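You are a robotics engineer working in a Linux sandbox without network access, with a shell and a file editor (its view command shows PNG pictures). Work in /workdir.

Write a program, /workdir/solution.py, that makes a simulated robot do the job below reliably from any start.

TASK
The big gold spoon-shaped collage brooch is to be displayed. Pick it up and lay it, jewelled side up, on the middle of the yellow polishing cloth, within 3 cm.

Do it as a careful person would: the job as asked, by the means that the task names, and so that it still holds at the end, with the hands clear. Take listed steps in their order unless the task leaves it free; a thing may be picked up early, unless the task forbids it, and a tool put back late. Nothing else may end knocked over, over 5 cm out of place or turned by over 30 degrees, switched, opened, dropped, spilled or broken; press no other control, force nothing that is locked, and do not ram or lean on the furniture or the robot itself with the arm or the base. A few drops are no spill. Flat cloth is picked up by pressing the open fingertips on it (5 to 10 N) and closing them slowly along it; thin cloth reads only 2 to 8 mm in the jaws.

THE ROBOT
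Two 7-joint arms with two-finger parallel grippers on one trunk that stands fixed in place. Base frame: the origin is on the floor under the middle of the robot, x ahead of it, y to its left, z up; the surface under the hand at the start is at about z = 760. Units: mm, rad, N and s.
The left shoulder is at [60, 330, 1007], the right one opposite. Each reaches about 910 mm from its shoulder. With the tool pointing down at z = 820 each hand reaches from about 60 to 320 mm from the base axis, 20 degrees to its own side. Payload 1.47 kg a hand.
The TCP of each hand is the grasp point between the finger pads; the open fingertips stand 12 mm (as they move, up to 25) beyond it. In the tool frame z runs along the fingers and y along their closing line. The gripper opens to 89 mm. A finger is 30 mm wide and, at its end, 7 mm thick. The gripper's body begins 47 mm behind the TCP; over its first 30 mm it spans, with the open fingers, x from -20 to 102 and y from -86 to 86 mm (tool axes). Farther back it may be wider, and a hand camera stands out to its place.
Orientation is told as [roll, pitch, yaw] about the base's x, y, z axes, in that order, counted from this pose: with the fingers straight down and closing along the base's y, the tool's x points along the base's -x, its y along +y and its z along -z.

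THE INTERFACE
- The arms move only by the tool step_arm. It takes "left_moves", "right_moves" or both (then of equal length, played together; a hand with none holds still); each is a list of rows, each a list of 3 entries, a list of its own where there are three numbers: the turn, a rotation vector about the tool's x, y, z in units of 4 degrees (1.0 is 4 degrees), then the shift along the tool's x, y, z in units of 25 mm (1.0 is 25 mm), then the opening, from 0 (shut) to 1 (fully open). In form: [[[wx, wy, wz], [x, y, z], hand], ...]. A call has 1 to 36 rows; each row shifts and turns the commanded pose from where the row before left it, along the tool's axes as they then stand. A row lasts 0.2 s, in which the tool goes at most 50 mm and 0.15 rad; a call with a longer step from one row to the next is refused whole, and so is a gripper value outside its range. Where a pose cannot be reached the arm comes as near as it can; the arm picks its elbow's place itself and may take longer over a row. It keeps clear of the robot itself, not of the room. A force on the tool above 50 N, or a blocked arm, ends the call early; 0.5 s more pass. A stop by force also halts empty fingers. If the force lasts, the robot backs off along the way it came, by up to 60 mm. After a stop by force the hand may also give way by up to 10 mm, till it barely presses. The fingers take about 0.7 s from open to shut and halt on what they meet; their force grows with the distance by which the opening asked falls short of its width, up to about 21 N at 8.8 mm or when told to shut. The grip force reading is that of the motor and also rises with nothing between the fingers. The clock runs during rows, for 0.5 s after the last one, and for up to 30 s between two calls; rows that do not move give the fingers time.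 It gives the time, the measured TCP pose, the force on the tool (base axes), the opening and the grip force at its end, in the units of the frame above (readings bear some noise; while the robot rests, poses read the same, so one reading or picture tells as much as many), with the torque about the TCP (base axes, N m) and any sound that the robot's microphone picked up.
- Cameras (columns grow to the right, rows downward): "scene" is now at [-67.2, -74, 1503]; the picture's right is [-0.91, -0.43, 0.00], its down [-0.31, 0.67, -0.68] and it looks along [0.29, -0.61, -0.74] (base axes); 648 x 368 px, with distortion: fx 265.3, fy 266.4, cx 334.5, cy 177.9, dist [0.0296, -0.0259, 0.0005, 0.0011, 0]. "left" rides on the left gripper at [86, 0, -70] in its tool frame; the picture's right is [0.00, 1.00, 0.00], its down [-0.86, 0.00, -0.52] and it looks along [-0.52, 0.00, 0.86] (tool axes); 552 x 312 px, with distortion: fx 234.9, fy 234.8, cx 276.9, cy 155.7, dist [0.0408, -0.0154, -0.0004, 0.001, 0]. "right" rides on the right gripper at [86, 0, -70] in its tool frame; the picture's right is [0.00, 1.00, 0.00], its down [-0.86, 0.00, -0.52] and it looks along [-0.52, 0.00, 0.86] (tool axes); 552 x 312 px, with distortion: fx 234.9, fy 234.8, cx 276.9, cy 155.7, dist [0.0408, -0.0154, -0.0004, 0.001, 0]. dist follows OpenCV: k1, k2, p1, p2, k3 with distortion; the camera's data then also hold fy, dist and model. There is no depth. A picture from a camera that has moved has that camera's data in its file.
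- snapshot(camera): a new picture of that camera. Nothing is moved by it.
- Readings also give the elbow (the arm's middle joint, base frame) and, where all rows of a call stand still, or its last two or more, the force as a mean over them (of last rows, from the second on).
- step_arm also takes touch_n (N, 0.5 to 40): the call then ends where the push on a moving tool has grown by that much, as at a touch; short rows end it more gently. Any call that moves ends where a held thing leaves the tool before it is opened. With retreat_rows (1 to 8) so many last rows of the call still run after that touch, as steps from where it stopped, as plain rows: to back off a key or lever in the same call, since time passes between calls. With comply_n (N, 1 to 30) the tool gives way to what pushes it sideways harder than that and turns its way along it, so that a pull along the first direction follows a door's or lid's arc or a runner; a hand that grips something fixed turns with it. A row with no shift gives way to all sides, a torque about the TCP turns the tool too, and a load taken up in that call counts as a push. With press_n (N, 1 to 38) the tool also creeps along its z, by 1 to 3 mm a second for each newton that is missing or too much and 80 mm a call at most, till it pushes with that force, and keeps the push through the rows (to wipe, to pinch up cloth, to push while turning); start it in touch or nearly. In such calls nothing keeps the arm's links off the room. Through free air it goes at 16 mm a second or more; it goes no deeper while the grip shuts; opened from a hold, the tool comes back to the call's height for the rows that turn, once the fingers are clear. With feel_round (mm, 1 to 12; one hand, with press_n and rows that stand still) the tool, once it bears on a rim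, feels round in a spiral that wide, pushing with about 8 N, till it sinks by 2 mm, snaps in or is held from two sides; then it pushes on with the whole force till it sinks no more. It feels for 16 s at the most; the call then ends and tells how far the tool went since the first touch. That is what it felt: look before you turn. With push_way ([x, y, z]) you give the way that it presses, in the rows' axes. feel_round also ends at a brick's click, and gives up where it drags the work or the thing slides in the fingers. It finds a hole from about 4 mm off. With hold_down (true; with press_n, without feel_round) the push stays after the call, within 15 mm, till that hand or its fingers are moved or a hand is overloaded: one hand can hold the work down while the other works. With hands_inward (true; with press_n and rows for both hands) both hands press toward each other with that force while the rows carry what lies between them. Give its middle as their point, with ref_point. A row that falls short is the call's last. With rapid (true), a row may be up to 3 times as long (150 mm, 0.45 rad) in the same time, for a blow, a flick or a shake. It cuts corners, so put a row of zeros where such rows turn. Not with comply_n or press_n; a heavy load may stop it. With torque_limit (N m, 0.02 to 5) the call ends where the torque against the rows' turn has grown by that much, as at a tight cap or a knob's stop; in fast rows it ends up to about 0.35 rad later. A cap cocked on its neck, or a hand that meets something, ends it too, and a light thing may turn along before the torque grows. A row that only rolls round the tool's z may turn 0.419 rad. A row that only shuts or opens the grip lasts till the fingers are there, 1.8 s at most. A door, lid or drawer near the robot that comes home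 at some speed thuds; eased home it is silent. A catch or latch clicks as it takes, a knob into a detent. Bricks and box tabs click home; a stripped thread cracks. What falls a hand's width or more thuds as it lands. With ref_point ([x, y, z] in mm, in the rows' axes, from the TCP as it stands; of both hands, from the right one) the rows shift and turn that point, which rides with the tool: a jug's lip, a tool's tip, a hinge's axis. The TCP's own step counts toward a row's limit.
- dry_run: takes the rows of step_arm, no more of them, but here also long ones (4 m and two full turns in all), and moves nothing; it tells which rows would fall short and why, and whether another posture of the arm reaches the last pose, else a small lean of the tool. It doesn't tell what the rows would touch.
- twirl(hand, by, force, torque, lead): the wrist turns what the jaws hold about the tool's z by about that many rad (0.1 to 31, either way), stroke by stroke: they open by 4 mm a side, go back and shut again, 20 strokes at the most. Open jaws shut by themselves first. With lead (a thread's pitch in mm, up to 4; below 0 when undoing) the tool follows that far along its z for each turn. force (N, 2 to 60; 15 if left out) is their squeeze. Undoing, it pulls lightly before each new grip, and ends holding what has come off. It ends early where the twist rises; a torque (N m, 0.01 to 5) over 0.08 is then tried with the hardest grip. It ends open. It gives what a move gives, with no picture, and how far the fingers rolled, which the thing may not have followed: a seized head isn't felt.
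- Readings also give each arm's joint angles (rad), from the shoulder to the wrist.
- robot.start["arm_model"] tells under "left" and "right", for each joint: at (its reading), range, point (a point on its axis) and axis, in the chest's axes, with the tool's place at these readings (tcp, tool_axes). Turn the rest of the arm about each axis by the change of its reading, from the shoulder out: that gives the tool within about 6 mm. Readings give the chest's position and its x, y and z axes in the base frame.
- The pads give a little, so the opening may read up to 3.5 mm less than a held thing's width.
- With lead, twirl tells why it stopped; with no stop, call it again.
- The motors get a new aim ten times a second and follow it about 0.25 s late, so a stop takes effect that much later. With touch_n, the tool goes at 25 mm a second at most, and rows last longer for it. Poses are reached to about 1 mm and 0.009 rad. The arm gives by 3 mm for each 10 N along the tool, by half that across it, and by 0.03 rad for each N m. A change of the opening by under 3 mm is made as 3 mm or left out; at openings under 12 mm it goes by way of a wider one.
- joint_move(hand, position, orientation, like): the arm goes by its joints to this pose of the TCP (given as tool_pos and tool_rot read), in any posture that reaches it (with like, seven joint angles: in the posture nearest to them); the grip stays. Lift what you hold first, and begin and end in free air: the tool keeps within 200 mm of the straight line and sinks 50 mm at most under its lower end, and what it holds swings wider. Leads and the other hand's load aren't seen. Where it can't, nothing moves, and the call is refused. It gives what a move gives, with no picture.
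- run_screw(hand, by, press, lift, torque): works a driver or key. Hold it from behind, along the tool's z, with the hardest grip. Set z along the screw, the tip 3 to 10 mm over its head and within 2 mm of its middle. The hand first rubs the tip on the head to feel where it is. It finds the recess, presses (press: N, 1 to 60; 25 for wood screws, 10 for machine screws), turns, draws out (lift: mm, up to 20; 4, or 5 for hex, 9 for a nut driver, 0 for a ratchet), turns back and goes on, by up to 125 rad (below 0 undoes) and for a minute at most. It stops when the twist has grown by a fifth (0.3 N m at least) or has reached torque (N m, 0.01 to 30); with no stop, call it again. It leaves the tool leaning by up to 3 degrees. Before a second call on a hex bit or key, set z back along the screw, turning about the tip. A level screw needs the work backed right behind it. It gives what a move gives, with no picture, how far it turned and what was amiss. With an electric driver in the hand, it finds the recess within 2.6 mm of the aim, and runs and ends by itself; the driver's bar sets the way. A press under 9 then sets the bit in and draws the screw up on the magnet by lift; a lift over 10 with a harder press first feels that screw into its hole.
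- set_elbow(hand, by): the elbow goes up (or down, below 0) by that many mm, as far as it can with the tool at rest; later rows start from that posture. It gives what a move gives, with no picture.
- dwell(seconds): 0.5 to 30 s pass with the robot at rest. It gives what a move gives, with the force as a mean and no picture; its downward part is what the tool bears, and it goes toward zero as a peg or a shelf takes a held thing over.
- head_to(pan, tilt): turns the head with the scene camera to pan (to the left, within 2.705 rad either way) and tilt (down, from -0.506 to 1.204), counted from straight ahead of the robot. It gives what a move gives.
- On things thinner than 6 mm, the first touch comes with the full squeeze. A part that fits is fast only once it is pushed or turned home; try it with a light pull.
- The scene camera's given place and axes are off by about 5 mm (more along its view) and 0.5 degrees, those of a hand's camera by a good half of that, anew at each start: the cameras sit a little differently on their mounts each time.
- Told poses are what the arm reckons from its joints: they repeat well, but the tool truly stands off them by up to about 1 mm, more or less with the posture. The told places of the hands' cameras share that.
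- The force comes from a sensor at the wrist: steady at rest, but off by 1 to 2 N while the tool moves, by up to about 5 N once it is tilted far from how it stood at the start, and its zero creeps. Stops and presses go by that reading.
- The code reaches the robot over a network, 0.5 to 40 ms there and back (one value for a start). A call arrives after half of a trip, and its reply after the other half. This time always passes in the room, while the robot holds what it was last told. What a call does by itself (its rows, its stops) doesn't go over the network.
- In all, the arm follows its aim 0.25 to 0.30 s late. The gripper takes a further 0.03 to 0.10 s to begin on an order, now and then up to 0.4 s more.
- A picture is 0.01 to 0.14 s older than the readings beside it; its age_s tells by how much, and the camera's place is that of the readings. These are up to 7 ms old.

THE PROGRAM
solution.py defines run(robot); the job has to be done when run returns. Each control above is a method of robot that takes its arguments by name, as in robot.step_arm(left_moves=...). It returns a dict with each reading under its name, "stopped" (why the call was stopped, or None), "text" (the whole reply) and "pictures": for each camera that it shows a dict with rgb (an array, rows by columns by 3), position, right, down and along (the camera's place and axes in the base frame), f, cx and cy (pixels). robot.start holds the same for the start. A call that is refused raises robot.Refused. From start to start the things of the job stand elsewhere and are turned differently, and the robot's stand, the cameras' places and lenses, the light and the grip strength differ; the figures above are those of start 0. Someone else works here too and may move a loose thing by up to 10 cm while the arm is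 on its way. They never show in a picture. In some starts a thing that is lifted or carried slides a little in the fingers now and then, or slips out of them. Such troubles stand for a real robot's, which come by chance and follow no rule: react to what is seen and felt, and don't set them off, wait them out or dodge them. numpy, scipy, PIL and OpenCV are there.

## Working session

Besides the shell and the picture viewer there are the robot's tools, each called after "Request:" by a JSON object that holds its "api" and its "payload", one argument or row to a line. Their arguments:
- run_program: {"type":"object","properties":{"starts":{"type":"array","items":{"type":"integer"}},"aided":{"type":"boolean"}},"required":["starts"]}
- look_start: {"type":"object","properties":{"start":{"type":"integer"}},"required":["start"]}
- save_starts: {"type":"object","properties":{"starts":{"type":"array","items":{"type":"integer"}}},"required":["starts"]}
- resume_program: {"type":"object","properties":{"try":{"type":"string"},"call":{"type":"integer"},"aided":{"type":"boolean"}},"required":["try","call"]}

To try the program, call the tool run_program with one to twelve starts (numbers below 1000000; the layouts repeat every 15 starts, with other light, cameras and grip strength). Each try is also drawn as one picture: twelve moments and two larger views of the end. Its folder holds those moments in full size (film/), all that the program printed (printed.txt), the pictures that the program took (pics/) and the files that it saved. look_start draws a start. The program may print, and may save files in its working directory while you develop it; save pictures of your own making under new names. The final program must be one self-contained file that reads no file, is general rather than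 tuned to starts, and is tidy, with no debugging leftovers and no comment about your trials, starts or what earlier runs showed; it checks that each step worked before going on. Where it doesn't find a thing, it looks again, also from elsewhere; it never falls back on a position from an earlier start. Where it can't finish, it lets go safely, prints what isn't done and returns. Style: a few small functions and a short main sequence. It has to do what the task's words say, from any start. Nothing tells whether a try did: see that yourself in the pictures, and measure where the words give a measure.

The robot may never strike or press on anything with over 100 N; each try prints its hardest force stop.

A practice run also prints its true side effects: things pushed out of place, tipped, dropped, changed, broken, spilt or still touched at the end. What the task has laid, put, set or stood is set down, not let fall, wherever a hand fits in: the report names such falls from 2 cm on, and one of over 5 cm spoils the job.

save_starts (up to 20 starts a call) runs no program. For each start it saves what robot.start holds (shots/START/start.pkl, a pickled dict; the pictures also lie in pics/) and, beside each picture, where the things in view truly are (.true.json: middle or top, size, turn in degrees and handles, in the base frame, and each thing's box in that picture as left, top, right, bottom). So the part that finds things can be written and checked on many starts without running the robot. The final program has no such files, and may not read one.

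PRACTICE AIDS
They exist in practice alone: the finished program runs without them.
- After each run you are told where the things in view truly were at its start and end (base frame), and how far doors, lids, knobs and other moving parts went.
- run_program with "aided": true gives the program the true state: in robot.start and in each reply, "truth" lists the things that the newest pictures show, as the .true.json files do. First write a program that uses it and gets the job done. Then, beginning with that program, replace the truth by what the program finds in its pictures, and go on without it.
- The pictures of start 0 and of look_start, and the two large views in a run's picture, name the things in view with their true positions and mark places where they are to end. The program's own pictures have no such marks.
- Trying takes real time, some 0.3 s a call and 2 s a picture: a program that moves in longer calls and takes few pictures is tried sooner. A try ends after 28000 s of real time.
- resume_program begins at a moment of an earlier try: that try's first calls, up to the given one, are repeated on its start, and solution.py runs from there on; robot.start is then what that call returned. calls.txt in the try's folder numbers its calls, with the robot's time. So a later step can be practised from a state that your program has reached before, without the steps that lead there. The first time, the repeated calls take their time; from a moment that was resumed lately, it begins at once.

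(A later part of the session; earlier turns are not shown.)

Request:
{"api": "run_program", "payload": {
  "starts": [1005,2011,3002,4008,5014,6005,7011,8002,9008,10014,11005,12011]
}}

```text
start 1005: the program ran to its end; ended at 54 s after 32 calls; force stops 0; side effects: none; picture: runs/019_start1005/film.png
truly, at the start (base frame, mm): spoon brooch middle [677.0, -492.0, 770.0], turned -90.0 degrees; polishing cloth middle [350.0, -351.0, 761.0], its own corners [[272.0, -287.0, 761.0], [286.0, -425.0, 761.0], [424.0, -410.0, 761.0], [409.0, -272.0, 761.0]], 94% lying open; wood blank middle [500.0, 50.0, 763.0], turned -87.0 degrees; brooch base middle [500.0, -605.0, 761.0], turned -90.0 degrees; sponge middle [600.0, 70.0, 776.0]; cement box flap middle [670.0, -104.0, 771.0], turned to -0.0 degrees (shut 0.0, open 150.0); crystal cluster middle [624.0, -240.0, 765.0], turned -90.0 degrees; brooch base middle [503.0, -685.0, 761.0], turned -77.0 degrees; cabochon middle [601.0, -612.0, 768.0], turned -162.0 degrees; epoxy resin bottle cap middle [731.0, -398.0, 871.0], turned -88.0 degrees; wood blank middle [500.0, 160.0, 763.0], turned -94.0 degrees; cement box middle [717.0, -128.0, 783.0], turned -27.0 degrees; metal leaf middle [598.0, -665.0, 767.0], turned 66.0 degrees; glue jar lid middle [770.0, -187.0, 838.0], turned -52.0 degrees; paper sheet middle [630.0, -302.0, 760.0], its own corners [[491.0, -124.0, 760.0], [491.0, -480.0, 760.0], [770.0, -480.0, 760.0], [770.0, -124.0, 760.0]], 100% lying open; metal leaf middle [652.0, -620.0, 767.0], turned 143.0 degrees
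truly, at the end (base frame, mm): spoon brooch middle [349.0, -353.0, 770.0], turned -62.0 degrees; polishing cloth middle [350.0, -351.0, 761.0], its own corners [[272.0, -287.0, 761.0], [286.0, -425.0, 761.0], [424.0, -410.0, 761.0], [409.0, -272.0, 761.0]], 94% lying open; brooch base middle [500.0, -605.0, 761.0], turned -90.0 degrees; paper sheet middle [630.0, -302.0, 760.0], its own corners [[491.0, -124.0, 760.0], [491.0, -480.0, 760.0], [770.0, -480.0, 760.0], [770.0, -124.0, 760.0]], 100% lying open; wood blank middle [500.0, 160.0, 763.0], turned -94.0 degrees; crystal cluster middle [624.0, -240.0, 765.0], turned -90.0 degrees; epoxy resin bottle cap middle [731.0, -398.0, 871.0], turned -88.0 degrees; wood blank middle [500.0, 50.0, 763.0], turned -87.0 degrees; epoxy resin bottle middle [731.0, -398.0, 818.0], turned -88.0 degrees; sponge middle [600.0, 70.0, 776.0]; craft glue tube cap middle [724.0, -273.0, 782.0], turned -87.0 degrees; bead glue tube cap middle [736.0, -326.0, 770.0], turned -96.0 degrees; metal leaf middle [652.0, -620.0, 767.0], turned 143.0 degrees; pliers middle [697.0, 368.0, 768.0], turned -85.0 degrees; glue brush middle [685.0, 130.0, 765.0], turned -82.0 degrees; cement box flap middle [670.0, -104.0, 771.0], turned to -0.0 degrees (shut 0.0, open 150.0)
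truly, parts that move: cement box flap turns from 0 (shut) to 150 (open) degrees: -0 at the start, -0 to -0 on the way, -0 at the end
The brooch lies jewelled side up, 5 mm from the middle of the cloth.

start 2011: the program ran to its end; ended at 76 s after 45 calls; force stops 0; side effects: none; picture: runs/019_start2011/film.png
truly, at the start (base frame, mm): spoon brooch middle [618.0, -455.0, 770.0], turned -90.0 degrees; polishing cloth middle [350.0, -301.0, 761.0], its own corners [[272.0, -237.0, 761.0], [286.0, -375.0, 761.0], [424.0, -360.0, 761.0], [409.0, -222.0, 761.0]], 94% lying open; brooch base middle [500.0, -555.0, 761.0], turned -90.0 degrees; brooch base middle [503.0, -635.0, 761.0], turned -77.0 degrees; cabochon middle [601.0, -562.0, 768.0], turned -162.0 degrees; metal leaf middle [598.0, -615.0, 767.0], turned 66.0 degrees; wood blank middle [500.0, 100.0, 763.0], turned -87.0 degrees; metal leaf middle [652.0, -570.0, 767.0], turned 143.0 degrees; epoxy resin bottle cap middle [731.0, -348.0, 871.0], turned -88.0 degrees; rhinestone middle [600.0, -665.0, 769.0], turned 174.0 degrees; brooch base middle [506.0, -715.0, 761.0], turned -64.0 degrees; cabochon middle [653.0, -617.0, 768.0], turned -89.0 degrees; sponge middle [600.0, 120.0, 776.0]; ring middle [704.0, -564.0, 767.0], turned 148.0 degrees; epoxy resin bottle middle [731.0, -348.0, 818.0], turned -88.0 degrees; pearl flower middle [602.0, -711.0, 768.0], turned 96.0 degrees
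truly, at the end (base frame, mm): spoon brooch middle [351.0, -303.0, 770.0], turned -62.0 degrees; polishing cloth middle [350.0, -301.0, 761.0], its own corners [[272.0, -237.0, 761.0], [286.0, -375.0, 761.0], [424.0, -360.0, 761.0], [409.0, -222.0, 761.0]], 94% lying open; wood blank middle [500.0, 210.0, 763.0], turned -94.0 degrees; brooch base middle [500.0, -555.0, 761.0], turned -90.0 degrees; paper sheet middle [630.0, -252.0, 760.0], its own corners [[491.0, -75.0, 760.0], [491.0, -430.0, 760.0], [770.0, -430.0, 760.0], [770.0, -75.0, 760.0]], 100% lying open; crystal cluster middle [624.0, -190.0, 765.0], turned -90.0 degrees; wood blank middle [500.0, 100.0, 763.0], turned -87.0 degrees; sponge middle [600.0, 120.0, 776.0]; epoxy resin bottle cap middle [731.0, -348.0, 871.0], turned -88.0 degrees; cabochon middle [601.0, -562.0, 768.0], turned -162.0 degrees; brooch base middle [503.0, -635.0, 761.0], turned -77.0 degrees; epoxy resin bottle middle [731.0, -348.0, 818.0], turned -88.0 degrees; craft glue tube cap middle [724.0, -223.0, 782.0], turned -87.0 degrees; bead glue tube cap middle [736.0, -277.0, 770.0], turned -96.0 degrees; glue brush middle [685.0, 180.0, 765.0], turned -82.0 degrees; metal leaf middle [652.0, -570.0, 767.0], turned 143.0 degrees
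truly, parts that move: cement box flap turns from 0 (shut) to 150 (open) degrees: -0 at the start, -0 to -0 on the way, -0 at the end
The brooch lies jewelled side up, 2 mm from the middle of the cloth.

start 3002: the program ran to its end; ended at 54 s after 32 calls; force stops 0; side effects: none; picture: runs/019_start3002/film.png
truly, at the start (base frame, mm): spoon brooch middle [730.0, -432.0, 770.0], turned -90.0 degrees; polishing cloth middle [400.0, -301.0, 761.0], its own corners [[322.0, -237.0, 761.0], [336.0, -375.0, 761.0], [474.0, -360.0, 761.0], [459.0, -222.0, 761.0]], 94% lying open; wood blank middle [550.0, 100.0, 763.0], turned -87.0 degrees; sponge middle [650.0, 120.0, 776.0]; wood blank middle [550.0, 210.0, 763.0], turned -94.0 degrees; cement box flap middle [720.0, -54.0, 771.0], turned to -0.0 degrees (shut 0.0, open 150.0); crystal cluster middle [674.0, -190.0, 765.0], turned -90.0 degrees; brooch base middle [550.0, -555.0, 761.0], turned -90.0 degrees; cement box middle [767.0, -78.0, 783.0], turned -27.0 degrees; paper sheet middle [680.0, -252.0, 760.0], its own corners [[541.0, -74.0, 760.0], [541.0, -430.0, 760.0], [820.0, -430.0, 760.0], [820.0, -74.0, 760.0]], 100% lying open; brooch base middle [553.0, -635.0, 761.0], turned -77.0 degrees; glue brush middle [735.0, 180.0, 765.0], turned -82.0 degrees; cabochon middle [651.0, -562.0, 768.0], turned -162.0 degrees; glue jar lid middle [820.0, -137.0, 838.0], turned -52.0 degrees; white glue jar middle [820.0, -137.0, 801.0], turned -52.0 degrees; craft glue tube cap middle [774.0, -223.0, 782.0], turned -87.0 degrees
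truly, at the end (base frame, mm): spoon brooch middle [401.0, -302.0, 770.0], turned -64.0 degrees; polishing cloth middle [401.0, -300.0, 761.0], its own corners [[322.0, -237.0, 761.0], [336.0, -375.0, 761.0], [474.0, -360.0, 761.0], [459.0, -222.0, 761.0]], 95% lying open; paper sheet middle [680.0, -252.0, 760.0], its own corners [[541.0, -74.0, 760.0], [541.0, -430.0, 760.0], [820.0, -430.0, 760.0], [820.0, -74.0, 760.0]], 100% lying open; brooch base middle [550.0, -555.0, 761.0], turned -90.0 degrees; crystal cluster middle [674.0, -190.0, 765.0], turned -90.0 degrees; wood blank middle [550.0, 210.0, 763.0], turned -94.0 degrees; wood blank middle [550.0, 100.0, 763.0], turned -87.0 degrees; epoxy resin bottle cap middle [781.0, -348.0, 871.0], turned -88.0 degrees; epoxy resin bottle middle [781.0, -348.0, 818.0], turned -88.0 degrees; craft glue tube cap middle [774.0, -223.0, 782.0], turned -87.0 degrees; sponge middle [650.0, 120.0, 776.0]; bead glue tube cap middle [786.0, -276.0, 770.0], turned -96.0 degrees; cement box flap middle [720.0, -54.0, 771.0], turned to -0.0 degrees (shut 0.0, open 150.0)
truly, parts that move: cement box flap turns from 0 (shut) to 150 (open) degrees: -0 at the start, -0 to -0 on the way, -0 at the end
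The brooch lies jewelled side up, 0 mm from the middle of the cloth.

start 4008: the program ran to its end; ended at 75 s after 45 calls; force stops 0; side effects: none; picture: runs/019_start4008/film.png
truly, at the start (base frame, mm): spoon brooch middle [512.0, -484.0, 770.0], turned -90.0 degrees; polishing cloth middle [350.0, -351.0, 761.0], its own corners [[272.0, -287.0, 761.0], [286.0, -425.0, 761.0], [424.0, -410.0, 761.0], [409.0, -272.0, 761.0]], 94% lying open; brooch base middle [500.0, -605.0, 761.0], turned -90.0 degrees; wood blank middle [500.0, 50.0, 763.0], turned -87.0 degrees; brooch base middle [503.0, -685.0, 761.0], turned -77.0 degrees; sponge middle [600.0, 70.0, 776.0]; cabochon middle [601.0, -612.0, 768.0], turned -162.0 degrees; wood blank middle [500.0, 160.0, 763.0], turned -94.0 degrees; metal leaf middle [598.0, -665.0, 767.0], turned 66.0 degrees; cement box flap middle [670.0, -104.0, 771.0], turned to -0.0 degrees (shut 0.0, open 150.0); brooch base middle [506.0, -765.0, 761.0], turned -64.0 degrees; metal leaf middle [652.0, -620.0, 767.0], turned 143.0 degrees; glue brush middle [685.0, 130.0, 765.0], turned -82.0 degrees; cement box middle [717.0, -128.0, 783.0], turned -27.0 degrees; crystal cluster middle [624.0, -240.0, 765.0], turned -90.0 degrees; cabochon middle [653.0, -667.0, 768.0], turned -89.0 degrees
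truly, at the end (base frame, mm): spoon brooch middle [351.0, -358.0, 770.0], turned -63.0 degrees; polishing cloth middle [350.0, -351.0, 761.0], its own corners [[272.0, -287.0, 761.0], [286.0, -425.0, 761.0], [424.0, -410.0, 761.0], [409.0, -272.0, 761.0]], 94% lying open; brooch base middle [500.0, -605.0, 761.0], turned -90.0 degrees; paper sheet middle [630.0, -302.0, 760.0], its own corners [[490.0, -125.0, 760.0], [491.0, -480.0, 760.0], [770.0, -480.0, 760.0], [770.0, -124.0, 760.0]], 100% lying open; wood blank middle [500.0, 160.0, 763.0], turned -94.0 degrees; crystal cluster middle [624.0, -240.0, 765.0], turned -90.0 degrees; epoxy resin bottle cap middle [732.0, -398.0, 871.0], turned -88.0 degrees; wood blank middle [500.0, 50.0, 763.0], turned -87.0 degrees; epoxy resin bottle middle [732.0, -398.0, 818.0], turned -88.0 degrees; sponge middle [600.0, 70.0, 776.0]; craft glue tube cap middle [724.0, -273.0, 782.0], turned -86.0 degrees; bead glue tube cap middle [736.0, -327.0, 770.0], turned -96.0 degrees; pliers middle [697.0, 368.0, 768.0], turned -85.0 degrees; cement box flap middle [670.0, -104.0, 771.0], turned to -0.0 degrees (shut 0.0, open 150.0); glue brush middle [685.0, 130.0, 765.0], turned -82.0 degrees
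truly, parts that move: cement box flap turns from 0 (shut) to 150 (open) degrees: -0 at the start, -0 to -0 on the way, -0 at the end
The brooch lies jewelled side up, 4 mm from the middle of the cloth.

start 5014: the program ran to its end; ended at 48 s after 30 calls; force stops 0; side effects: none; picture: runs/019_start5014/film.png
truly, at the start (base frame, mm): spoon brooch middle [509.0, -95.0, 770.0], turned -90.0 degrees; polishing cloth middle [350.0, -301.0, 761.0], its own corners [[272.0, -237.0, 761.0], [286.0, -375.0, 761.0], [424.0, -360.0, 761.0], [409.0, -222.0, 761.0]], 94% lying open; wood blank middle [500.0, 100.0, 763.0], turned -87.0 degrees; sponge middle [600.0, 120.0, 776.0]; wood blank middle [500.0, 210.0, 763.0], turned -94.0 degrees; brooch base middle [500.0, -555.0, 761.0], turned -90.0 degrees; cement box flap middle [670.0, -54.0, 771.0], turned to -0.0 degrees (shut 0.0, open 150.0); epoxy resin bottle cap middle [731.0, -348.0, 871.0], turned -88.0 degrees; cabochon middle [601.0, -562.0, 768.0], turned -162.0 degrees; crystal cluster middle [624.0, -190.0, 765.0], turned -90.0 degrees; cement box middle [717.0, -78.0, 783.0], turned -27.0 degrees; glue brush middle [685.0, 180.0, 765.0], turned -82.0 degrees; brooch base middle [503.0, -635.0, 761.0], turned -77.0 degrees; epoxy resin bottle middle [731.0, -348.0, 818.0], turned -88.0 degrees; metal leaf middle [598.0, -615.0, 767.0], turned 66.0 degrees; paper sheet middle [630.0, -252.0, 760.0], its own corners [[491.0, -75.0, 760.0], [491.0, -430.0, 760.0], [770.0, -430.0, 760.0], [770.0, -75.0, 760.0]], 100% lying open
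truly, at the end (base frame, mm): spoon brooch middle [351.0, -304.0, 770.0], turned -63.0 degrees; polishing cloth middle [350.0, -301.0, 761.0], its own corners [[272.0, -237.0, 761.0], [286.0, -375.0, 761.0], [424.0, -360.0, 761.0], [409.0, -222.0, 761.0]], 94% lying open; wood blank middle [500.0, 210.0, 763.0], turned -94.0 degrees; brooch base middle [500.0, -555.0, 761.0], turned -90.0 degrees; paper sheet middle [630.0, -252.0, 760.0], its own corners [[491.0, -75.0, 760.0], [491.0, -430.0, 760.0], [770.0, -430.0, 760.0], [770.0, -75.0, 760.0]], 100% lying open; crystal cluster middle [624.0, -190.0, 765.0], turned -90.0 degrees; wood blank middle [500.0, 100.0, 763.0], turned -87.0 degrees; epoxy resin bottle cap middle [731.0, -348.0, 871.0], turned -88.0 degrees; sponge middle [600.0, 120.0, 776.0]; epoxy resin bottle middle [731.0, -348.0, 818.0], turned -88.0 degrees; craft glue tube cap middle [724.0, -223.0, 782.0], turned -87.0 degrees; bead glue tube cap middle [736.0, -277.0, 770.0], turned -96.0 degrees; glue brush middle [685.0, 180.0, 765.0], turned -82.0 degrees; cement box flap middle [670.0, -54.0, 771.0], turned to -0.0 degrees (shut 0.0, open 150.0)
truly, parts that move: cement box flap turns from 0 (shut) to 150 (open) degrees: -0 at the start, -0 to -0 on the way, -0 at the end
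The brooch lies jewelled side up, 2 mm from the middle of the cloth.

start 6005: the program ran to its end; ended at 50 s after 30 calls; force stops 0; side effects: none; picture: runs/019_start6005/film.png
truly, at the start (base frame, mm): spoon brooch middle [540.0, -113.0, 770.0], turned -90.0 degrees; polishing cloth middle [350.0, -301.0, 761.0], its own corners [[272.0, -237.0, 761.0], [286.0, -375.0, 761.0], [424.0, -360.0, 761.0], [409.0, -222.0, 761.0]], 94% lying open; brooch base middle [500.0, -555.0, 761.0], turned -90.0 degrees; wood blank middle [500.0, 100.0, 763.0], turned -87.0 degrees; brooch base middle [503.0, -635.0, 761.0], turned -77.0 degrees; cabochon middle [601.0, -562.0, 768.0], turned -162.0 degrees; cement box flap middle [670.0, -54.0, 771.0], turned to -0.0 degrees (shut 0.0, open 150.0); sponge middle [600.0, 120.0, 776.0]; crystal cluster middle [624.0, -190.0, 765.0], turned -90.0 degrees; metal leaf middle [598.0, -615.0, 767.0], turned 66.0 degrees; metal leaf middle [652.0, -570.0, 767.0], turned 143.0 degrees; cement box middle [717.0, -78.0, 783.0], turned -27.0 degrees; rhinestone middle [600.0, -665.0, 769.0], turned 174.0 degrees; brooch base middle [506.0, -715.0, 761.0], turned -64.0 degrees; epoxy resin bottle cap middle [731.0, -348.0, 871.0], turned -88.0 degrees; cabochon middle [653.0, -617.0, 768.0], turned -89.0 degrees
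truly, at the end (base frame, mm): spoon brooch middle [349.0, -302.0, 770.0], turned -63.0 degrees; polishing cloth middle [350.0, -301.0, 761.0], its own corners [[272.0, -237.0, 761.0], [286.0, -375.0, 761.0], [424.0, -360.0, 761.0], [409.0, -222.0, 761.0]], 94% lying open; wood blank middle [500.0, 210.0, 763.0], turned -94.0 degrees; brooch base middle [500.0, -555.0, 761.0], turned -90.0 degrees; paper sheet middle [630.0, -252.0, 760.0], its own corners [[491.0, -75.0, 760.0], [491.0, -430.0, 760.0], [770.0, -430.0, 760.0], [770.0, -75.0, 760.0]], 100% lying open; crystal cluster middle [624.0, -190.0, 765.0], turned -90.0 degrees; wood blank middle [500.0, 100.0, 763.0], turned -87.0 degrees; sponge middle [600.0, 120.0, 776.0]; epoxy resin bottle cap middle [731.0, -348.0, 871.0], turned -88.0 degrees; epoxy resin bottle middle [731.0, -348.0, 818.0], turned -88.0 degrees; craft glue tube cap middle [724.0, -223.0, 782.0], turned -87.0 degrees; bead glue tube cap middle [736.0, -277.0, 770.0], turned -96.0 degrees; glue brush middle [685.0, 180.0, 765.0], turned -82.0 degrees; cement box flap middle [670.0, -54.0, 771.0], turned to -0.0 degrees (shut 0.0, open 150.0)
truly, parts that move: cement box flap turns from 0 (shut) to 150 (open) degrees: -0 at the start, -0 to -0 on the way, -0 at the end
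The brooch lies jewelled side up, 4 mm from the middle of the cloth.

start 7011: the program ran to its end; ended at 73 s after 46 calls; force stops 0; side effects: none; picture: runs/019_start7011/film.png
truly, at the start (base frame, mm): spoon brooch middle [468.0, -164.0, 770.0], turned -90.0 degrees; polishing cloth middle [400.0, -301.0, 761.0], its own corners [[322.0, -237.0, 761.0], [336.0, -375.0, 761.0], [474.0, -360.0, 761.0], [459.0, -222.0, 761.0]], 94% lying open; brooch base middle [550.0, -555.0, 761.0], turned -90.0 degrees; wood blank middle [550.0, 100.0, 763.0], turned -87.0 degrees; brooch base middle [553.0, -635.0, 761.0], turned -77.0 degrees; cabochon middle [651.0, -562.0, 768.0], turned -162.0 degrees; crystal cluster middle [674.0, -190.0, 765.0], turned -90.0 degrees; metal leaf middle [648.0, -615.0, 767.0], turned 66.0 degrees; sponge middle [650.0, 120.0, 776.0]; cement box flap middle [720.0, -54.0, 771.0], turned to -0.0 degrees (shut 0.0, open 150.0); metal leaf middle [702.0, -570.0, 767.0], turned 143.0 degrees; brooch base middle [556.0, -715.0, 761.0], turned -64.0 degrees; wood blank middle [550.0, 210.0, 763.0], turned -94.0 degrees; paper sheet middle [680.0, -252.0, 760.0], its own corners [[541.0, -75.0, 760.0], [541.0, -430.0, 760.0], [820.0, -430.0, 760.0], [820.0, -75.0, 760.0]], 100% lying open; epoxy resin bottle cap middle [781.0, -348.0, 871.0], turned -88.0 degrees; cement box middle [767.0, -78.0, 783.0], turned -27.0 degrees
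truly, at the end (base frame, mm): spoon brooch middle [399.0, -304.0, 770.0], turned -63.0 degrees; polishing cloth middle [400.0, -301.0, 761.0], its own corners [[322.0, -237.0, 761.0], [336.0, -375.0, 761.0], [474.0, -360.0, 761.0], [458.0, -222.0, 761.0]], 94% lying open; brooch base middle [550.0, -555.0, 761.0], turned -90.0 degrees; paper sheet middle [680.0, -252.0, 760.0], its own corners [[541.0, -75.0, 760.0], [541.0, -430.0, 760.0], [820.0, -430.0, 760.0], [820.0, -75.0, 760.0]], 100% lying open; wood blank middle [550.0, 210.0, 763.0], turned -94.0 degrees; crystal cluster middle [674.0, -190.0, 765.0], turned -90.0 degrees; wood blank middle [550.0, 100.0, 763.0], turned -87.0 degrees; epoxy resin bottle cap middle [781.0, -348.0, 871.0], turned -88.0 degrees; epoxy resin bottle middle [781.0, -348.0, 818.0], turned -88.0 degrees; sponge middle [650.0, 120.0, 776.0]; craft glue tube cap middle [774.0, -223.0, 782.0], turned -87.0 degrees; bead glue tube cap middle [786.0, -277.0, 770.0], turned -96.0 degrees; cement box flap middle [720.0, -54.0, 771.0], turned to -0.0 degrees (shut 0.0, open 150.0)
truly, parts that move: cement box flap turns from 0 (shut) to 150 (open) degrees: -0 at the start, -0 to -0 on the way, -0 at the end
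The brooch lies jewelled side up, 2 mm from the middle of the cloth.

start 8002: the program ran to its end; ended at 55 s after 30 calls; force stops 0; side effects: none; picture: runs/019_start8002/film.png
truly, at the start (base frame, mm): spoon brooch middle [525.0, -415.0, 770.0], turned -90.0 degrees; polishing cloth middle [350.0, -401.0, 761.0], its own corners [[272.0, -337.0, 761.0], [286.0, -475.0, 761.0], [424.0, -460.0, 761.0], [409.0, -322.0, 761.0]], 94% lying open; wood blank middle [500.0, 0.0, 763.0], turned -87.0 degrees; sponge middle [600.0, 20.0, 776.0]; wood blank middle [500.0, 110.0, 763.0], turned -94.0 degrees; brooch base middle [500.0, -655.0, 761.0], turned -90.0 degrees; cement box flap middle [670.0, -154.0, 772.0], turned to -0.0 degrees (shut 0.0, open 150.0); glue brush middle [685.0, 80.0, 765.0], turned -82.0 degrees; brooch base middle [503.0, -735.0, 761.0], turned -77.0 degrees; cement box middle [717.0, -178.0, 784.0], turned -27.0 degrees; cabochon middle [601.0, -662.0, 768.0], turned -162.0 degrees; crystal cluster middle [624.0, -290.0, 765.0], turned -90.0 degrees; metal leaf middle [598.0, -715.0, 767.0], turned 66.0 degrees; glue jar lid middle [770.0, -237.0, 838.0], turned -52.0 degrees; epoxy resin bottle cap middle [731.0, -448.0, 871.0], turned -88.0 degrees; brooch base middle [506.0, -815.0, 761.0], turned -64.0 degrees
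truly, at the end (base frame, mm): spoon brooch middle [350.0, -403.0, 770.0], turned -61.0 degrees; polishing cloth middle [350.0, -401.0, 761.0], its own corners [[272.0, -337.0, 761.0], [286.0, -475.0, 761.0], [424.0, -460.0, 761.0], [409.0, -322.0, 761.0]], 94% lying open; brooch base middle [500.0, -655.0, 761.0], turned -90.0 degrees; paper sheet middle [630.0, -352.0, 760.0], its own corners [[491.0, -175.0, 760.0], [490.0, -530.0, 760.0], [770.0, -530.0, 760.0], [770.0, -175.0, 760.0]], 100% lying open; crystal cluster middle [624.0, -290.0, 765.0], turned -90.0 degrees; wood blank middle [500.0, 110.0, 763.0], turned -94.0 degrees; epoxy resin bottle cap middle [731.0, -448.0, 871.0], turned -88.0 degrees; epoxy resin bottle middle [731.0, -448.0, 818.0], turned -88.0 degrees; craft glue tube cap middle [724.0, -323.0, 782.0], turned -87.0 degrees; wood blank middle [500.0, 0.0, 763.0], turned -87.0 degrees; bead glue tube cap middle [736.0, -377.0, 770.0], turned -96.0 degrees; pliers middle [698.0, 318.0, 768.0], turned -85.0 degrees; sponge middle [600.0, 20.0, 776.0]; cement box flap middle [670.0, -154.0, 771.0], turned to -0.0 degrees (shut 0.0, open 150.0)
truly, parts that move: cement box flap turns from 0 (shut) to 150 (open) degrees: -0 at the start, -0 to -0 on the way, -0 at the end
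The brooch lies jewelled side up, 2 mm from the middle of the cloth.

start 9008: the program ran to its end; ended at 53 s after 32 calls; force stops 0; side effects: none; picture: runs/019_start9008/film.png
truly, at the start (base frame, mm): spoon brooch middle [623.0, -480.0, 770.0], turned -90.0 degrees; polishing cloth middle [350.0, -351.0, 761.0], its own corners [[272.0, -287.0, 761.0], [286.0, -425.0, 761.0], [424.0, -410.0, 761.0], [409.0, -272.0, 761.0]], 94% lying open; wood blank middle [500.0, 50.0, 763.0], turned -87.0 degrees; sponge middle [600.0, 70.0, 776.0]; cement box flap middle [670.0, -104.0, 771.0], turned to -0.0 degrees (shut 0.0, open 150.0); brooch base middle [500.0, -605.0, 761.0], turned -90.0 degrees; wood blank middle [500.0, 160.0, 763.0], turned -94.0 degrees; glue brush middle [685.0, 130.0, 765.0], turned -82.0 degrees; cement box middle [717.0, -128.0, 783.0], turned -27.0 degrees; glue jar lid middle [770.0, -187.0, 838.0], turned -52.0 degrees; crystal cluster middle [624.0, -240.0, 765.0], turned -90.0 degrees; brooch base middle [503.0, -685.0, 761.0], turned -77.0 degrees; white glue jar middle [770.0, -187.0, 801.0], turned -52.0 degrees; cabochon middle [601.0, -612.0, 768.0], turned -162.0 degrees; scalloped plaque middle [807.0, -26.0, 762.0], turned -90.0 degrees; paper sheet middle [630.0, -302.0, 760.0], its own corners [[491.0, -125.0, 760.0], [491.0, -480.0, 760.0], [770.0, -480.0, 760.0], [770.0, -125.0, 760.0]], 100% lying open
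truly, at the end (base frame, mm): spoon brooch middle [348.0, -356.0, 770.0], turned -62.0 degrees; polishing cloth middle [350.0, -351.0, 761.0], its own corners [[272.0, -287.0, 761.0], [286.0, -425.0, 761.0], [424.0, -410.0, 761.0], [409.0, -272.0, 761.0]], 94% lying open; brooch base middle [500.0, -605.0, 761.0], turned -90.0 degrees; paper sheet middle [630.0, -302.0, 760.0], its own corners [[491.0, -125.0, 760.0], [491.0, -480.0, 760.0], [770.0, -480.0, 760.0], [770.0, -125.0, 760.0]], 100% lying open; wood blank middle [500.0, 160.0, 763.0], turned -94.0 degrees; crystal cluster middle [624.0, -240.0, 765.0], turned -90.0 degrees; epoxy resin bottle cap middle [731.0, -398.0, 871.0], turned -88.0 degrees; wood blank middle [500.0, 50.0, 763.0], turned -87.0 degrees; epoxy resin bottle middle [731.0, -398.0, 818.0], turned -88.0 degrees; sponge middle [600.0, 70.0, 776.0]; craft glue tube cap middle [724.0, -273.0, 782.0], turned -87.0 degrees; bead glue tube cap middle [736.0, -327.0, 770.0], turned -96.0 degrees; pliers middle [698.0, 368.0, 768.0], turned -85.0 degrees; glue brush middle [685.0, 130.0, 765.0], turned -82.0 degrees
truly, parts that move: cement box flap turns from 0 (shut) to 150 (open) degrees: -0 at the start, -0 to -0 on the way, -0 at the end
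The brooch lies jewelled side up, 2 mm from the middle of the cloth.

start 10014: the program ran to its end; ended at 75 s after 44 calls; force stops 0; side effects: none; picture: runs/019_start10014/film.png
truly, at the start (base frame, mm): spoon brooch middle [557.0, -121.0, 770.0], turned -90.0 degrees; polishing cloth middle [350.0, -351.0, 761.0], its own corners [[272.0, -287.0, 761.0], [286.0, -425.0, 761.0], [424.0, -410.0, 761.0], [409.0, -272.0, 761.0]], 94% lying open; brooch base middle [500.0, -605.0, 761.0], turned -90.0 degrees; wood blank middle [500.0, 50.0, 763.0], turned -87.0 degrees; sponge middle [600.0, 70.0, 776.0]; cabochon middle [601.0, -612.0, 768.0], turned -162.0 degrees; epoxy resin bottle cap middle [731.0, -398.0, 871.0], turned -88.0 degrees; brooch base middle [503.0, -685.0, 761.0], turned -77.0 degrees; wood blank middle [500.0, 160.0, 763.0], turned -94.0 degrees; cement box flap middle [670.0, -104.0, 771.0], turned to -0.0 degrees (shut 0.0, open 150.0); metal leaf middle [598.0, -665.0, 767.0], turned 66.0 degrees; paper sheet middle [630.0, -302.0, 760.0], its own corners [[491.0, -125.0, 760.0], [491.0, -480.0, 760.0], [770.0, -480.0, 760.0], [770.0, -125.0, 760.0]], 100% lying open; metal leaf middle [652.0, -620.0, 767.0], turned 143.0 degrees; epoxy resin bottle middle [731.0, -398.0, 818.0], turned -88.0 degrees; glue brush middle [685.0, 130.0, 765.0], turned -82.0 degrees; cement box middle [717.0, -128.0, 783.0], turned -27.0 degrees
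truly, at the end (base frame, mm): spoon brooch middle [347.0, -355.0, 770.0], turned -63.0 degrees; polishing cloth middle [350.0, -351.0, 761.0], its own corners [[272.0, -287.0, 761.0], [286.0, -425.0, 761.0], [424.0, -410.0, 761.0], [409.0, -272.0, 761.0]], 94% lying open; brooch base middle [500.0, -605.0, 761.0], turned -90.0 degrees; paper sheet middle [630.0, -302.0, 760.0], its own corners [[491.0, -124.0, 760.0], [491.0, -480.0, 760.0], [770.0, -480.0, 760.0], [770.0, -125.0, 760.0]], 100% lying open; wood blank middle [500.0, 160.0, 763.0], turned -94.0 degrees; crystal cluster middle [624.0, -240.0, 765.0], turned -90.0 degrees; epoxy resin bottle cap middle [731.0, -398.0, 871.0], turned -88.0 degrees; wood blank middle [500.0, 50.0, 763.0], turned -87.0 degrees; epoxy resin bottle middle [731.0, -398.0, 818.0], turned -88.0 degrees; sponge middle [600.0, 70.0, 776.0]; craft glue tube cap middle [724.0, -273.0, 782.0], turned -87.0 degrees; bead glue tube cap middle [736.0, -327.0, 770.0], turned -96.0 degrees; pliers middle [698.0, 368.0, 768.0], turned -85.0 degrees; glue brush middle [685.0, 130.0, 765.0], turned -82.0 degrees
truly, parts that move: cement box flap turns from 0 (shut) to 150 (open) degrees: -0 at the start, -0 to -0 on the way, -0 at the end
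The brooch lies jewelled side up, 4 mm from the middle of the cloth.

start 11005: the program ran to its end; ended at 48 s after 30 calls; force stops 0; side effects: none; picture: runs/019_start11005/film.png
truly, at the start (base frame, mm): spoon brooch middle [439.0, -273.0, 770.0], turned -90.0 degrees; polishing cloth middle [350.0, -401.0, 761.0], its own corners [[272.0, -337.0, 761.0], [286.0, -475.0, 761.0], [424.0, -460.0, 761.0], [409.0, -322.0, 761.0]], 94% lying open; wood blank middle [500.0, 0.0, 763.0], turned -87.0 degrees; sponge middle [600.0, 20.0, 776.0]; wood blank middle [500.0, 110.0, 763.0], turned -94.0 degrees; brooch base middle [500.0, -655.0, 761.0], turned -90.0 degrees; cement box flap middle [670.0, -154.0, 771.0], turned to -0.0 degrees (shut 0.0, open 150.0); glue brush middle [685.0, 80.0, 765.0], turned -82.0 degrees; epoxy resin bottle cap middle [731.0, -448.0, 871.0], turned -88.0 degrees; paper sheet middle [630.0, -352.0, 760.0], its own corners [[491.0, -175.0, 760.0], [490.0, -530.0, 760.0], [770.0, -530.0, 760.0], [770.0, -175.0, 760.0]], 100% lying open; cabochon middle [601.0, -662.0, 768.0], turned -162.0 degrees; crystal cluster middle [624.0, -290.0, 765.0], turned -90.0 degrees; epoxy resin bottle middle [731.0, -448.0, 818.0], turned -88.0 degrees; cement box middle [717.0, -178.0, 783.0], turned -27.0 degrees; brooch base middle [503.0, -735.0, 761.0], turned -77.0 degrees; metal leaf middle [598.0, -715.0, 767.0], turned 66.0 degrees
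truly, at the end (base frame, mm): spoon brooch middle [348.0, -403.0, 770.0], turned -63.0 degrees; polishing cloth middle [350.0, -401.0, 761.0], its own corners [[272.0, -337.0, 761.0], [286.0, -475.0, 761.0], [424.0, -460.0, 761.0], [409.0, -322.0, 761.0]], 94% lying open; brooch base middle [500.0, -655.0, 761.0], turned -90.0 degrees; paper sheet middle [630.0, -352.0, 760.0], its own corners [[491.0, -175.0, 760.0], [490.0, -530.0, 760.0], [770.0, -530.0, 760.0], [770.0, -175.0, 760.0]], 100% lying open; crystal cluster middle [624.0, -290.0, 765.0], turned -90.0 degrees; wood blank middle [500.0, 110.0, 763.0], turned -94.0 degrees; epoxy resin bottle cap middle [731.0, -448.0, 871.0], turned -88.0 degrees; epoxy resin bottle middle [731.0, -448.0, 818.0], turned -88.0 degrees; craft glue tube cap middle [724.0, -323.0, 782.0], turned -87.0 degrees; wood blank middle [500.0, 0.0, 763.0], turned -87.0 degrees; bead glue tube cap middle [736.0, -377.0, 770.0], turned -96.0 degrees; pliers middle [698.0, 318.0, 768.0], turned -85.0 degrees; sponge middle [600.0, 20.0, 776.0]; cement box flap middle [670.0, -154.0, 771.0], turned to -0.0 degrees (shut 0.0, open 150.0)
truly, parts that move: cement box flap turns from 0 (shut) to 150 (open) degrees: -0 at the start, -0 to -0 on the way, -0 at the end
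The brooch lies jewelled side up, 4 mm from the middle of the cloth.

start 12011: the program ran to its end; ended at 53 s after 32 calls; force stops 0; side effects: none; picture: runs/019_start12011/film.png
truly, at the start (base frame, mm): spoon brooch middle [636.0, -465.0, 770.0], turned -90.0 degrees; polishing cloth middle [400.0, -351.0, 761.0], its own corners [[322.0, -287.0, 761.0], [336.0, -425.0, 761.0], [474.0, -410.0, 761.0], [459.0, -272.0, 761.0]], 94% lying open; brooch base middle [550.0, -605.0, 761.0], turned -90.0 degrees; wood blank middle [550.0, 50.0, 763.0], turned -87.0 degrees; brooch base middle [553.0, -685.0, 761.0], turned -77.0 degrees; cabochon middle [651.0, -612.0, 768.0], turned -162.0 degrees; wood blank middle [550.0, 160.0, 763.0], turned -94.0 degrees; sponge middle [650.0, 70.0, 776.0]; epoxy resin bottle cap middle [781.0, -398.0, 871.0], turned -88.0 degrees; metal leaf middle [648.0, -665.0, 767.0], turned 66.0 degrees; paper sheet middle [680.0, -302.0, 760.0], its own corners [[541.0, -124.0, 760.0], [541.0, -480.0, 760.0], [820.0, -480.0, 760.0], [820.0, -124.0, 760.0]], 100% lying open; cement box flap middle [720.0, -104.0, 771.0], turned to -0.0 degrees (shut 0.0, open 150.0); metal leaf middle [702.0, -620.0, 767.0], turned 143.0 degrees; crystal cluster middle [674.0, -240.0, 765.0], turned -90.0 degrees
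truly, at the end (base frame, mm): spoon brooch middle [396.0, -354.0, 770.0], turned -64.0 degrees; polishing cloth middle [400.0, -351.0, 761.0], its own corners [[322.0, -287.0, 761.0], [336.0, -425.0, 761.0], [474.0, -410.0, 761.0], [459.0, -272.0, 761.0]], 94% lying open; brooch base middle [550.0, -605.0, 761.0], turned -90.0 degrees; paper sheet middle [680.0, -302.0, 760.0], its own corners [[541.0, -124.0, 760.0], [541.0, -480.0, 760.0], [820.0, -480.0, 760.0], [820.0, -124.0, 760.0]], 100% lying open; crystal cluster middle [674.0, -239.0, 765.0], turned -90.0 degrees; wood blank middle [550.0, 160.0, 763.0], turned -94.0 degrees; epoxy resin bottle cap middle [781.0, -398.0, 871.0], turned -88.0 degrees; cabochon middle [651.0, -612.0, 768.0], turned -162.0 degrees; wood blank middle [550.0, 50.0, 763.0], turned -87.0 degrees; epoxy resin bottle middle [781.0, -398.0, 818.0], turned -88.0 degrees; craft glue tube cap middle [774.0, -273.0, 782.0], turned -87.0 degrees; bead glue tube cap middle [786.0, -326.0, 770.0], turned -96.0 degrees; sponge middle [650.0, 70.0, 776.0]; metal leaf middle [702.0, -620.0, 767.0], turned 143.0 degrees
truly, parts that move: cement box flap turns from 0 (shut) to 150 (open) degrees: -0 at the start, -0 to -0 on the way, -0 at the end
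The brooch lies jewelled side up, 4 mm from the middle of the cloth.
```

Request:
{"api": "run_program", "payload": {
  "starts": [13002,14008,15014]
}}

```text
start 13002: the program ran to its end; ended at 75 s after 45 calls; force stops 0; side effects: none; picture: runs/020_start13002/film.png
truly, at the start (base frame, mm): spoon brooch middle [585.0, -496.0, 770.0], turned -90.0 degrees; polishing cloth middle [350.0, -401.0, 761.0], its own corners [[272.0, -337.0, 761.0], [286.0, -475.0, 761.0], [424.0, -460.0, 761.0], [409.0, -322.0, 761.0]], 94% lying open; wood blank middle [500.0, 0.0, 763.0], turned -87.0 degrees; sponge middle [600.0, 20.0, 776.0]; wood blank middle [500.0, 110.0, 763.0], turned -94.0 degrees; cement box flap middle [670.0, -154.0, 772.0], turned to -0.0 degrees (shut 0.0, open 150.0); epoxy resin bottle cap middle [731.0, -448.0, 871.0], turned -88.0 degrees; brooch base middle [500.0, -655.0, 761.0], turned -90.0 degrees; crystal cluster middle [624.0, -290.0, 765.0], turned -90.0 degrees; cement box middle [717.0, -178.0, 783.0], turned -27.0 degrees; glue brush middle [685.0, 80.0, 765.0], turned -82.0 degrees; paper sheet middle [630.0, -352.0, 760.0], its own corners [[491.0, -175.0, 760.0], [490.0, -530.0, 760.0], [770.0, -530.0, 760.0], [770.0, -175.0, 760.0]], 100% lying open; epoxy resin bottle middle [731.0, -448.0, 818.0], turned -88.0 degrees; cabochon middle [601.0, -662.0, 768.0], turned -162.0 degrees; glue jar lid middle [770.0, -237.0, 838.0], turned -52.0 degrees; brooch base middle [503.0, -735.0, 761.0], turned -77.0 degrees
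truly, at the end (base frame, mm): spoon brooch middle [345.0, -402.0, 770.0], turned -61.0 degrees; polishing cloth middle [350.0, -401.0, 761.0], its own corners [[272.0, -337.0, 761.0], [286.0, -475.0, 761.0], [424.0, -460.0, 761.0], [409.0, -322.0, 761.0]], 94% lying open; brooch base middle [500.0, -655.0, 761.0], turned -90.0 degrees; paper sheet middle [630.0, -352.0, 760.0], its own corners [[491.0, -175.0, 760.0], [491.0, -530.0, 760.0], [770.0, -530.0, 760.0], [770.0, -175.0, 760.0]], 100% lying open; crystal cluster middle [624.0, -290.0, 765.0], turned -90.0 degrees; wood blank middle [500.0, 110.0, 763.0], turned -94.0 degrees; epoxy resin bottle cap middle [731.0, -448.0, 871.0], turned -88.0 degrees; epoxy resin bottle middle [731.0, -448.0, 818.0], turned -88.0 degrees; wood blank middle [500.0, 0.0, 763.0], turned -87.0 degrees; craft glue tube cap middle [724.0, -323.0, 782.0], turned -87.0 degrees; pliers middle [698.0, 318.0, 768.0], turned -85.0 degrees; bead glue tube cap middle [736.0, -377.0, 770.0], turned -96.0 degrees; sponge middle [600.0, 20.0, 776.0]
truly, parts that move: cement box flap turns from 0 (shut) to 150 (open) degrees: -0 at the start, -0 to -0 on the way, -0 at the end
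The brooch lies jewelled side up, 5 mm from the middle of the cloth.

start 14008: the program ran to its end; ended at 91 s after 47 calls; force stops 0; side effects: none; picture: runs/020_start14008/film.png
truly, at the start (base frame, mm): spoon brooch middle [700.0, -487.0, 770.0], turned -90.0 degrees; polishing cloth middle [350.0, -351.0, 761.0], its own corners [[272.0, -287.0, 761.0], [286.0, -425.0, 761.0], [424.0, -410.0, 761.0], [409.0, -272.0, 761.0]], 94% lying open; brooch base middle [500.0, -605.0, 761.0], turned -90.0 degrees; brooch base middle [503.0, -685.0, 761.0], turned -77.0 degrees; cabochon middle [601.0, -612.0, 768.0], turned -162.0 degrees; wood blank middle [500.0, 50.0, 763.0], turned -87.0 degrees; metal leaf middle [598.0, -665.0, 767.0], turned 66.0 degrees; brooch base middle [506.0, -765.0, 761.0], turned -64.0 degrees; sponge middle [600.0, 70.0, 776.0]; metal leaf middle [652.0, -620.0, 767.0], turned 143.0 degrees; wood blank middle [500.0, 160.0, 763.0], turned -94.0 degrees; cabochon middle [653.0, -667.0, 768.0], turned -89.0 degrees; bezel cup middle [493.0, -844.0, 762.0], turned -70.0 degrees; findings tray middle [655.0, -715.0, 769.0], turned -90.0 degrees; epoxy resin bottle cap middle [731.0, -398.0, 871.0], turned -88.0 degrees; ring middle [704.0, -614.0, 767.0], turned 148.0 degrees
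truly, at the end (base frame, mm): spoon brooch middle [347.0, -355.0, 770.0], turned -63.0 degrees; polishing cloth middle [350.0, -351.0, 761.0], its own corners [[272.0, -287.0, 761.0], [286.0, -425.0, 761.0], [424.0, -410.0, 761.0], [409.0, -272.0, 761.0]], 94% lying open; brooch base middle [500.0, -605.0, 761.0], turned -90.0 degrees; paper sheet middle [630.0, -302.0, 760.0], its own corners [[491.0, -124.0, 760.0], [491.0, -480.0, 760.0], [770.0, -480.0, 760.0], [770.0, -124.0, 760.0]], 100% lying open; wood blank middle [500.0, 160.0, 763.0], turned -94.0 degrees; crystal cluster middle [624.0, -239.0, 765.0], turned -90.0 degrees; epoxy resin bottle cap middle [732.0, -398.0, 871.0], turned -88.0 degrees; wood blank middle [500.0, 50.0, 763.0], turned -87.0 degrees; epoxy resin bottle middle [732.0, -398.0, 818.0], turned -88.0 degrees; sponge middle [600.0, 70.0, 776.0]; craft glue tube cap middle [724.0, -273.0, 782.0], turned -86.0 degrees; bead glue tube cap middle [736.0, -326.0, 770.0], turned -96.0 degrees; pliers middle [697.0, 368.0, 768.0], turned -85.0 degrees; glue brush middle [685.0, 130.0, 765.0], turned -82.0 degrees
truly, parts that move: cement box flap turns from 0 (shut) to 150 (open) degrees: -0 at the start, -0 to -0 on the way, -0 at the end
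The brooch lies jewelled side up, 2 mm from the middle of the cloth.

start 15014: the program ran to its end; ended at 51 s after 30 calls; force stops 0; side effects: none; picture: runs/020_start15014/film.png
truly, at the start (base frame, mm): spoon brooch middle [538.0, -166.0, 770.0], turned -90.0 degrees; polishing cloth middle [350.0, -351.0, 761.0], its own corners [[272.0, -287.0, 761.0], [286.0, -425.0, 761.0], [424.0, -410.0, 761.0], [409.0, -272.0, 761.0]], 94% lying open; wood blank middle [500.0, 50.0, 763.0], turned -87.0 degrees; sponge middle [600.0, 70.0, 776.0]; cement box flap middle [670.0, -104.0, 771.0], turned to -0.0 degrees (shut 0.0, open 150.0); wood blank middle [500.0, 160.0, 763.0], turned -94.0 degrees; cement box middle [717.0, -128.0, 783.0], turned -27.0 degrees; glue brush middle [685.0, 130.0, 765.0], turned -82.0 degrees; crystal cluster middle [624.0, -240.0, 765.0], turned -90.0 degrees; glue jar lid middle [770.0, -187.0, 838.0], turned -52.0 degrees; brooch base middle [500.0, -605.0, 761.0], turned -90.0 degrees; white glue jar middle [770.0, -187.0, 801.0], turned -52.0 degrees; scalloped plaque middle [807.0, -26.0, 762.0], turned -90.0 degrees; brooch base middle [503.0, -685.0, 761.0], turned -77.0 degrees; paper sheet middle [630.0, -302.0, 760.0], its own corners [[491.0, -125.0, 760.0], [490.0, -480.0, 760.0], [770.0, -480.0, 760.0], [770.0, -125.0, 760.0]], 100% lying open; cabochon middle [601.0, -612.0, 768.0], turned -162.0 degrees
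truly, at the end (base frame, mm): spoon brooch middle [351.0, -352.0, 770.0], turned -63.0 degrees; polishing cloth middle [350.0, -351.0, 761.0], its own corners [[272.0, -287.0, 761.0], [286.0, -425.0, 761.0], [424.0, -410.0, 761.0], [409.0, -272.0, 761.0]], 94% lying open; brooch base middle [500.0, -605.0, 761.0], turned -90.0 degrees; paper sheet middle [630.0, -302.0, 760.0], its own corners [[491.0, -125.0, 760.0], [491.0, -480.0, 760.0], [770.0, -480.0, 760.0], [770.0, -125.0, 760.0]], 100% lying open; wood blank middle [500.0, 160.0, 763.0], turned -94.0 degrees; crystal cluster middle [624.0, -240.0, 765.0], turned -90.0 degrees; epoxy resin bottle cap middle [731.0, -398.0, 871.0], turned -88.0 degrees; wood blank middle [500.0, 50.0, 763.0], turned -87.0 degrees; epoxy resin bottle middle [731.0, -398.0, 818.0], turned -88.0 degrees; sponge middle [600.0, 70.0, 776.0]; craft glue tube cap middle [724.0, -273.0, 782.0], turned -87.0 degrees; bead glue tube cap middle [736.0, -327.0, 770.0], turned -96.0 degrees; pliers middle [698.0, 368.0, 768.0], turned -85.0 degrees; cement box flap middle [670.0, -104.0, 771.0], turned to -0.0 degrees (shut 0.0, open 150.0); glue brush middle [685.0, 130.0, 765.0], turned -82.0 degrees
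truly, parts that move: cement box flap turns from 0 (shut) to 150 (open) degrees: -0 at the start, -0 to -0 on the way, -0 at the end
The brooch lies jewelled side up, 3 mm from the middle of the cloth.
```

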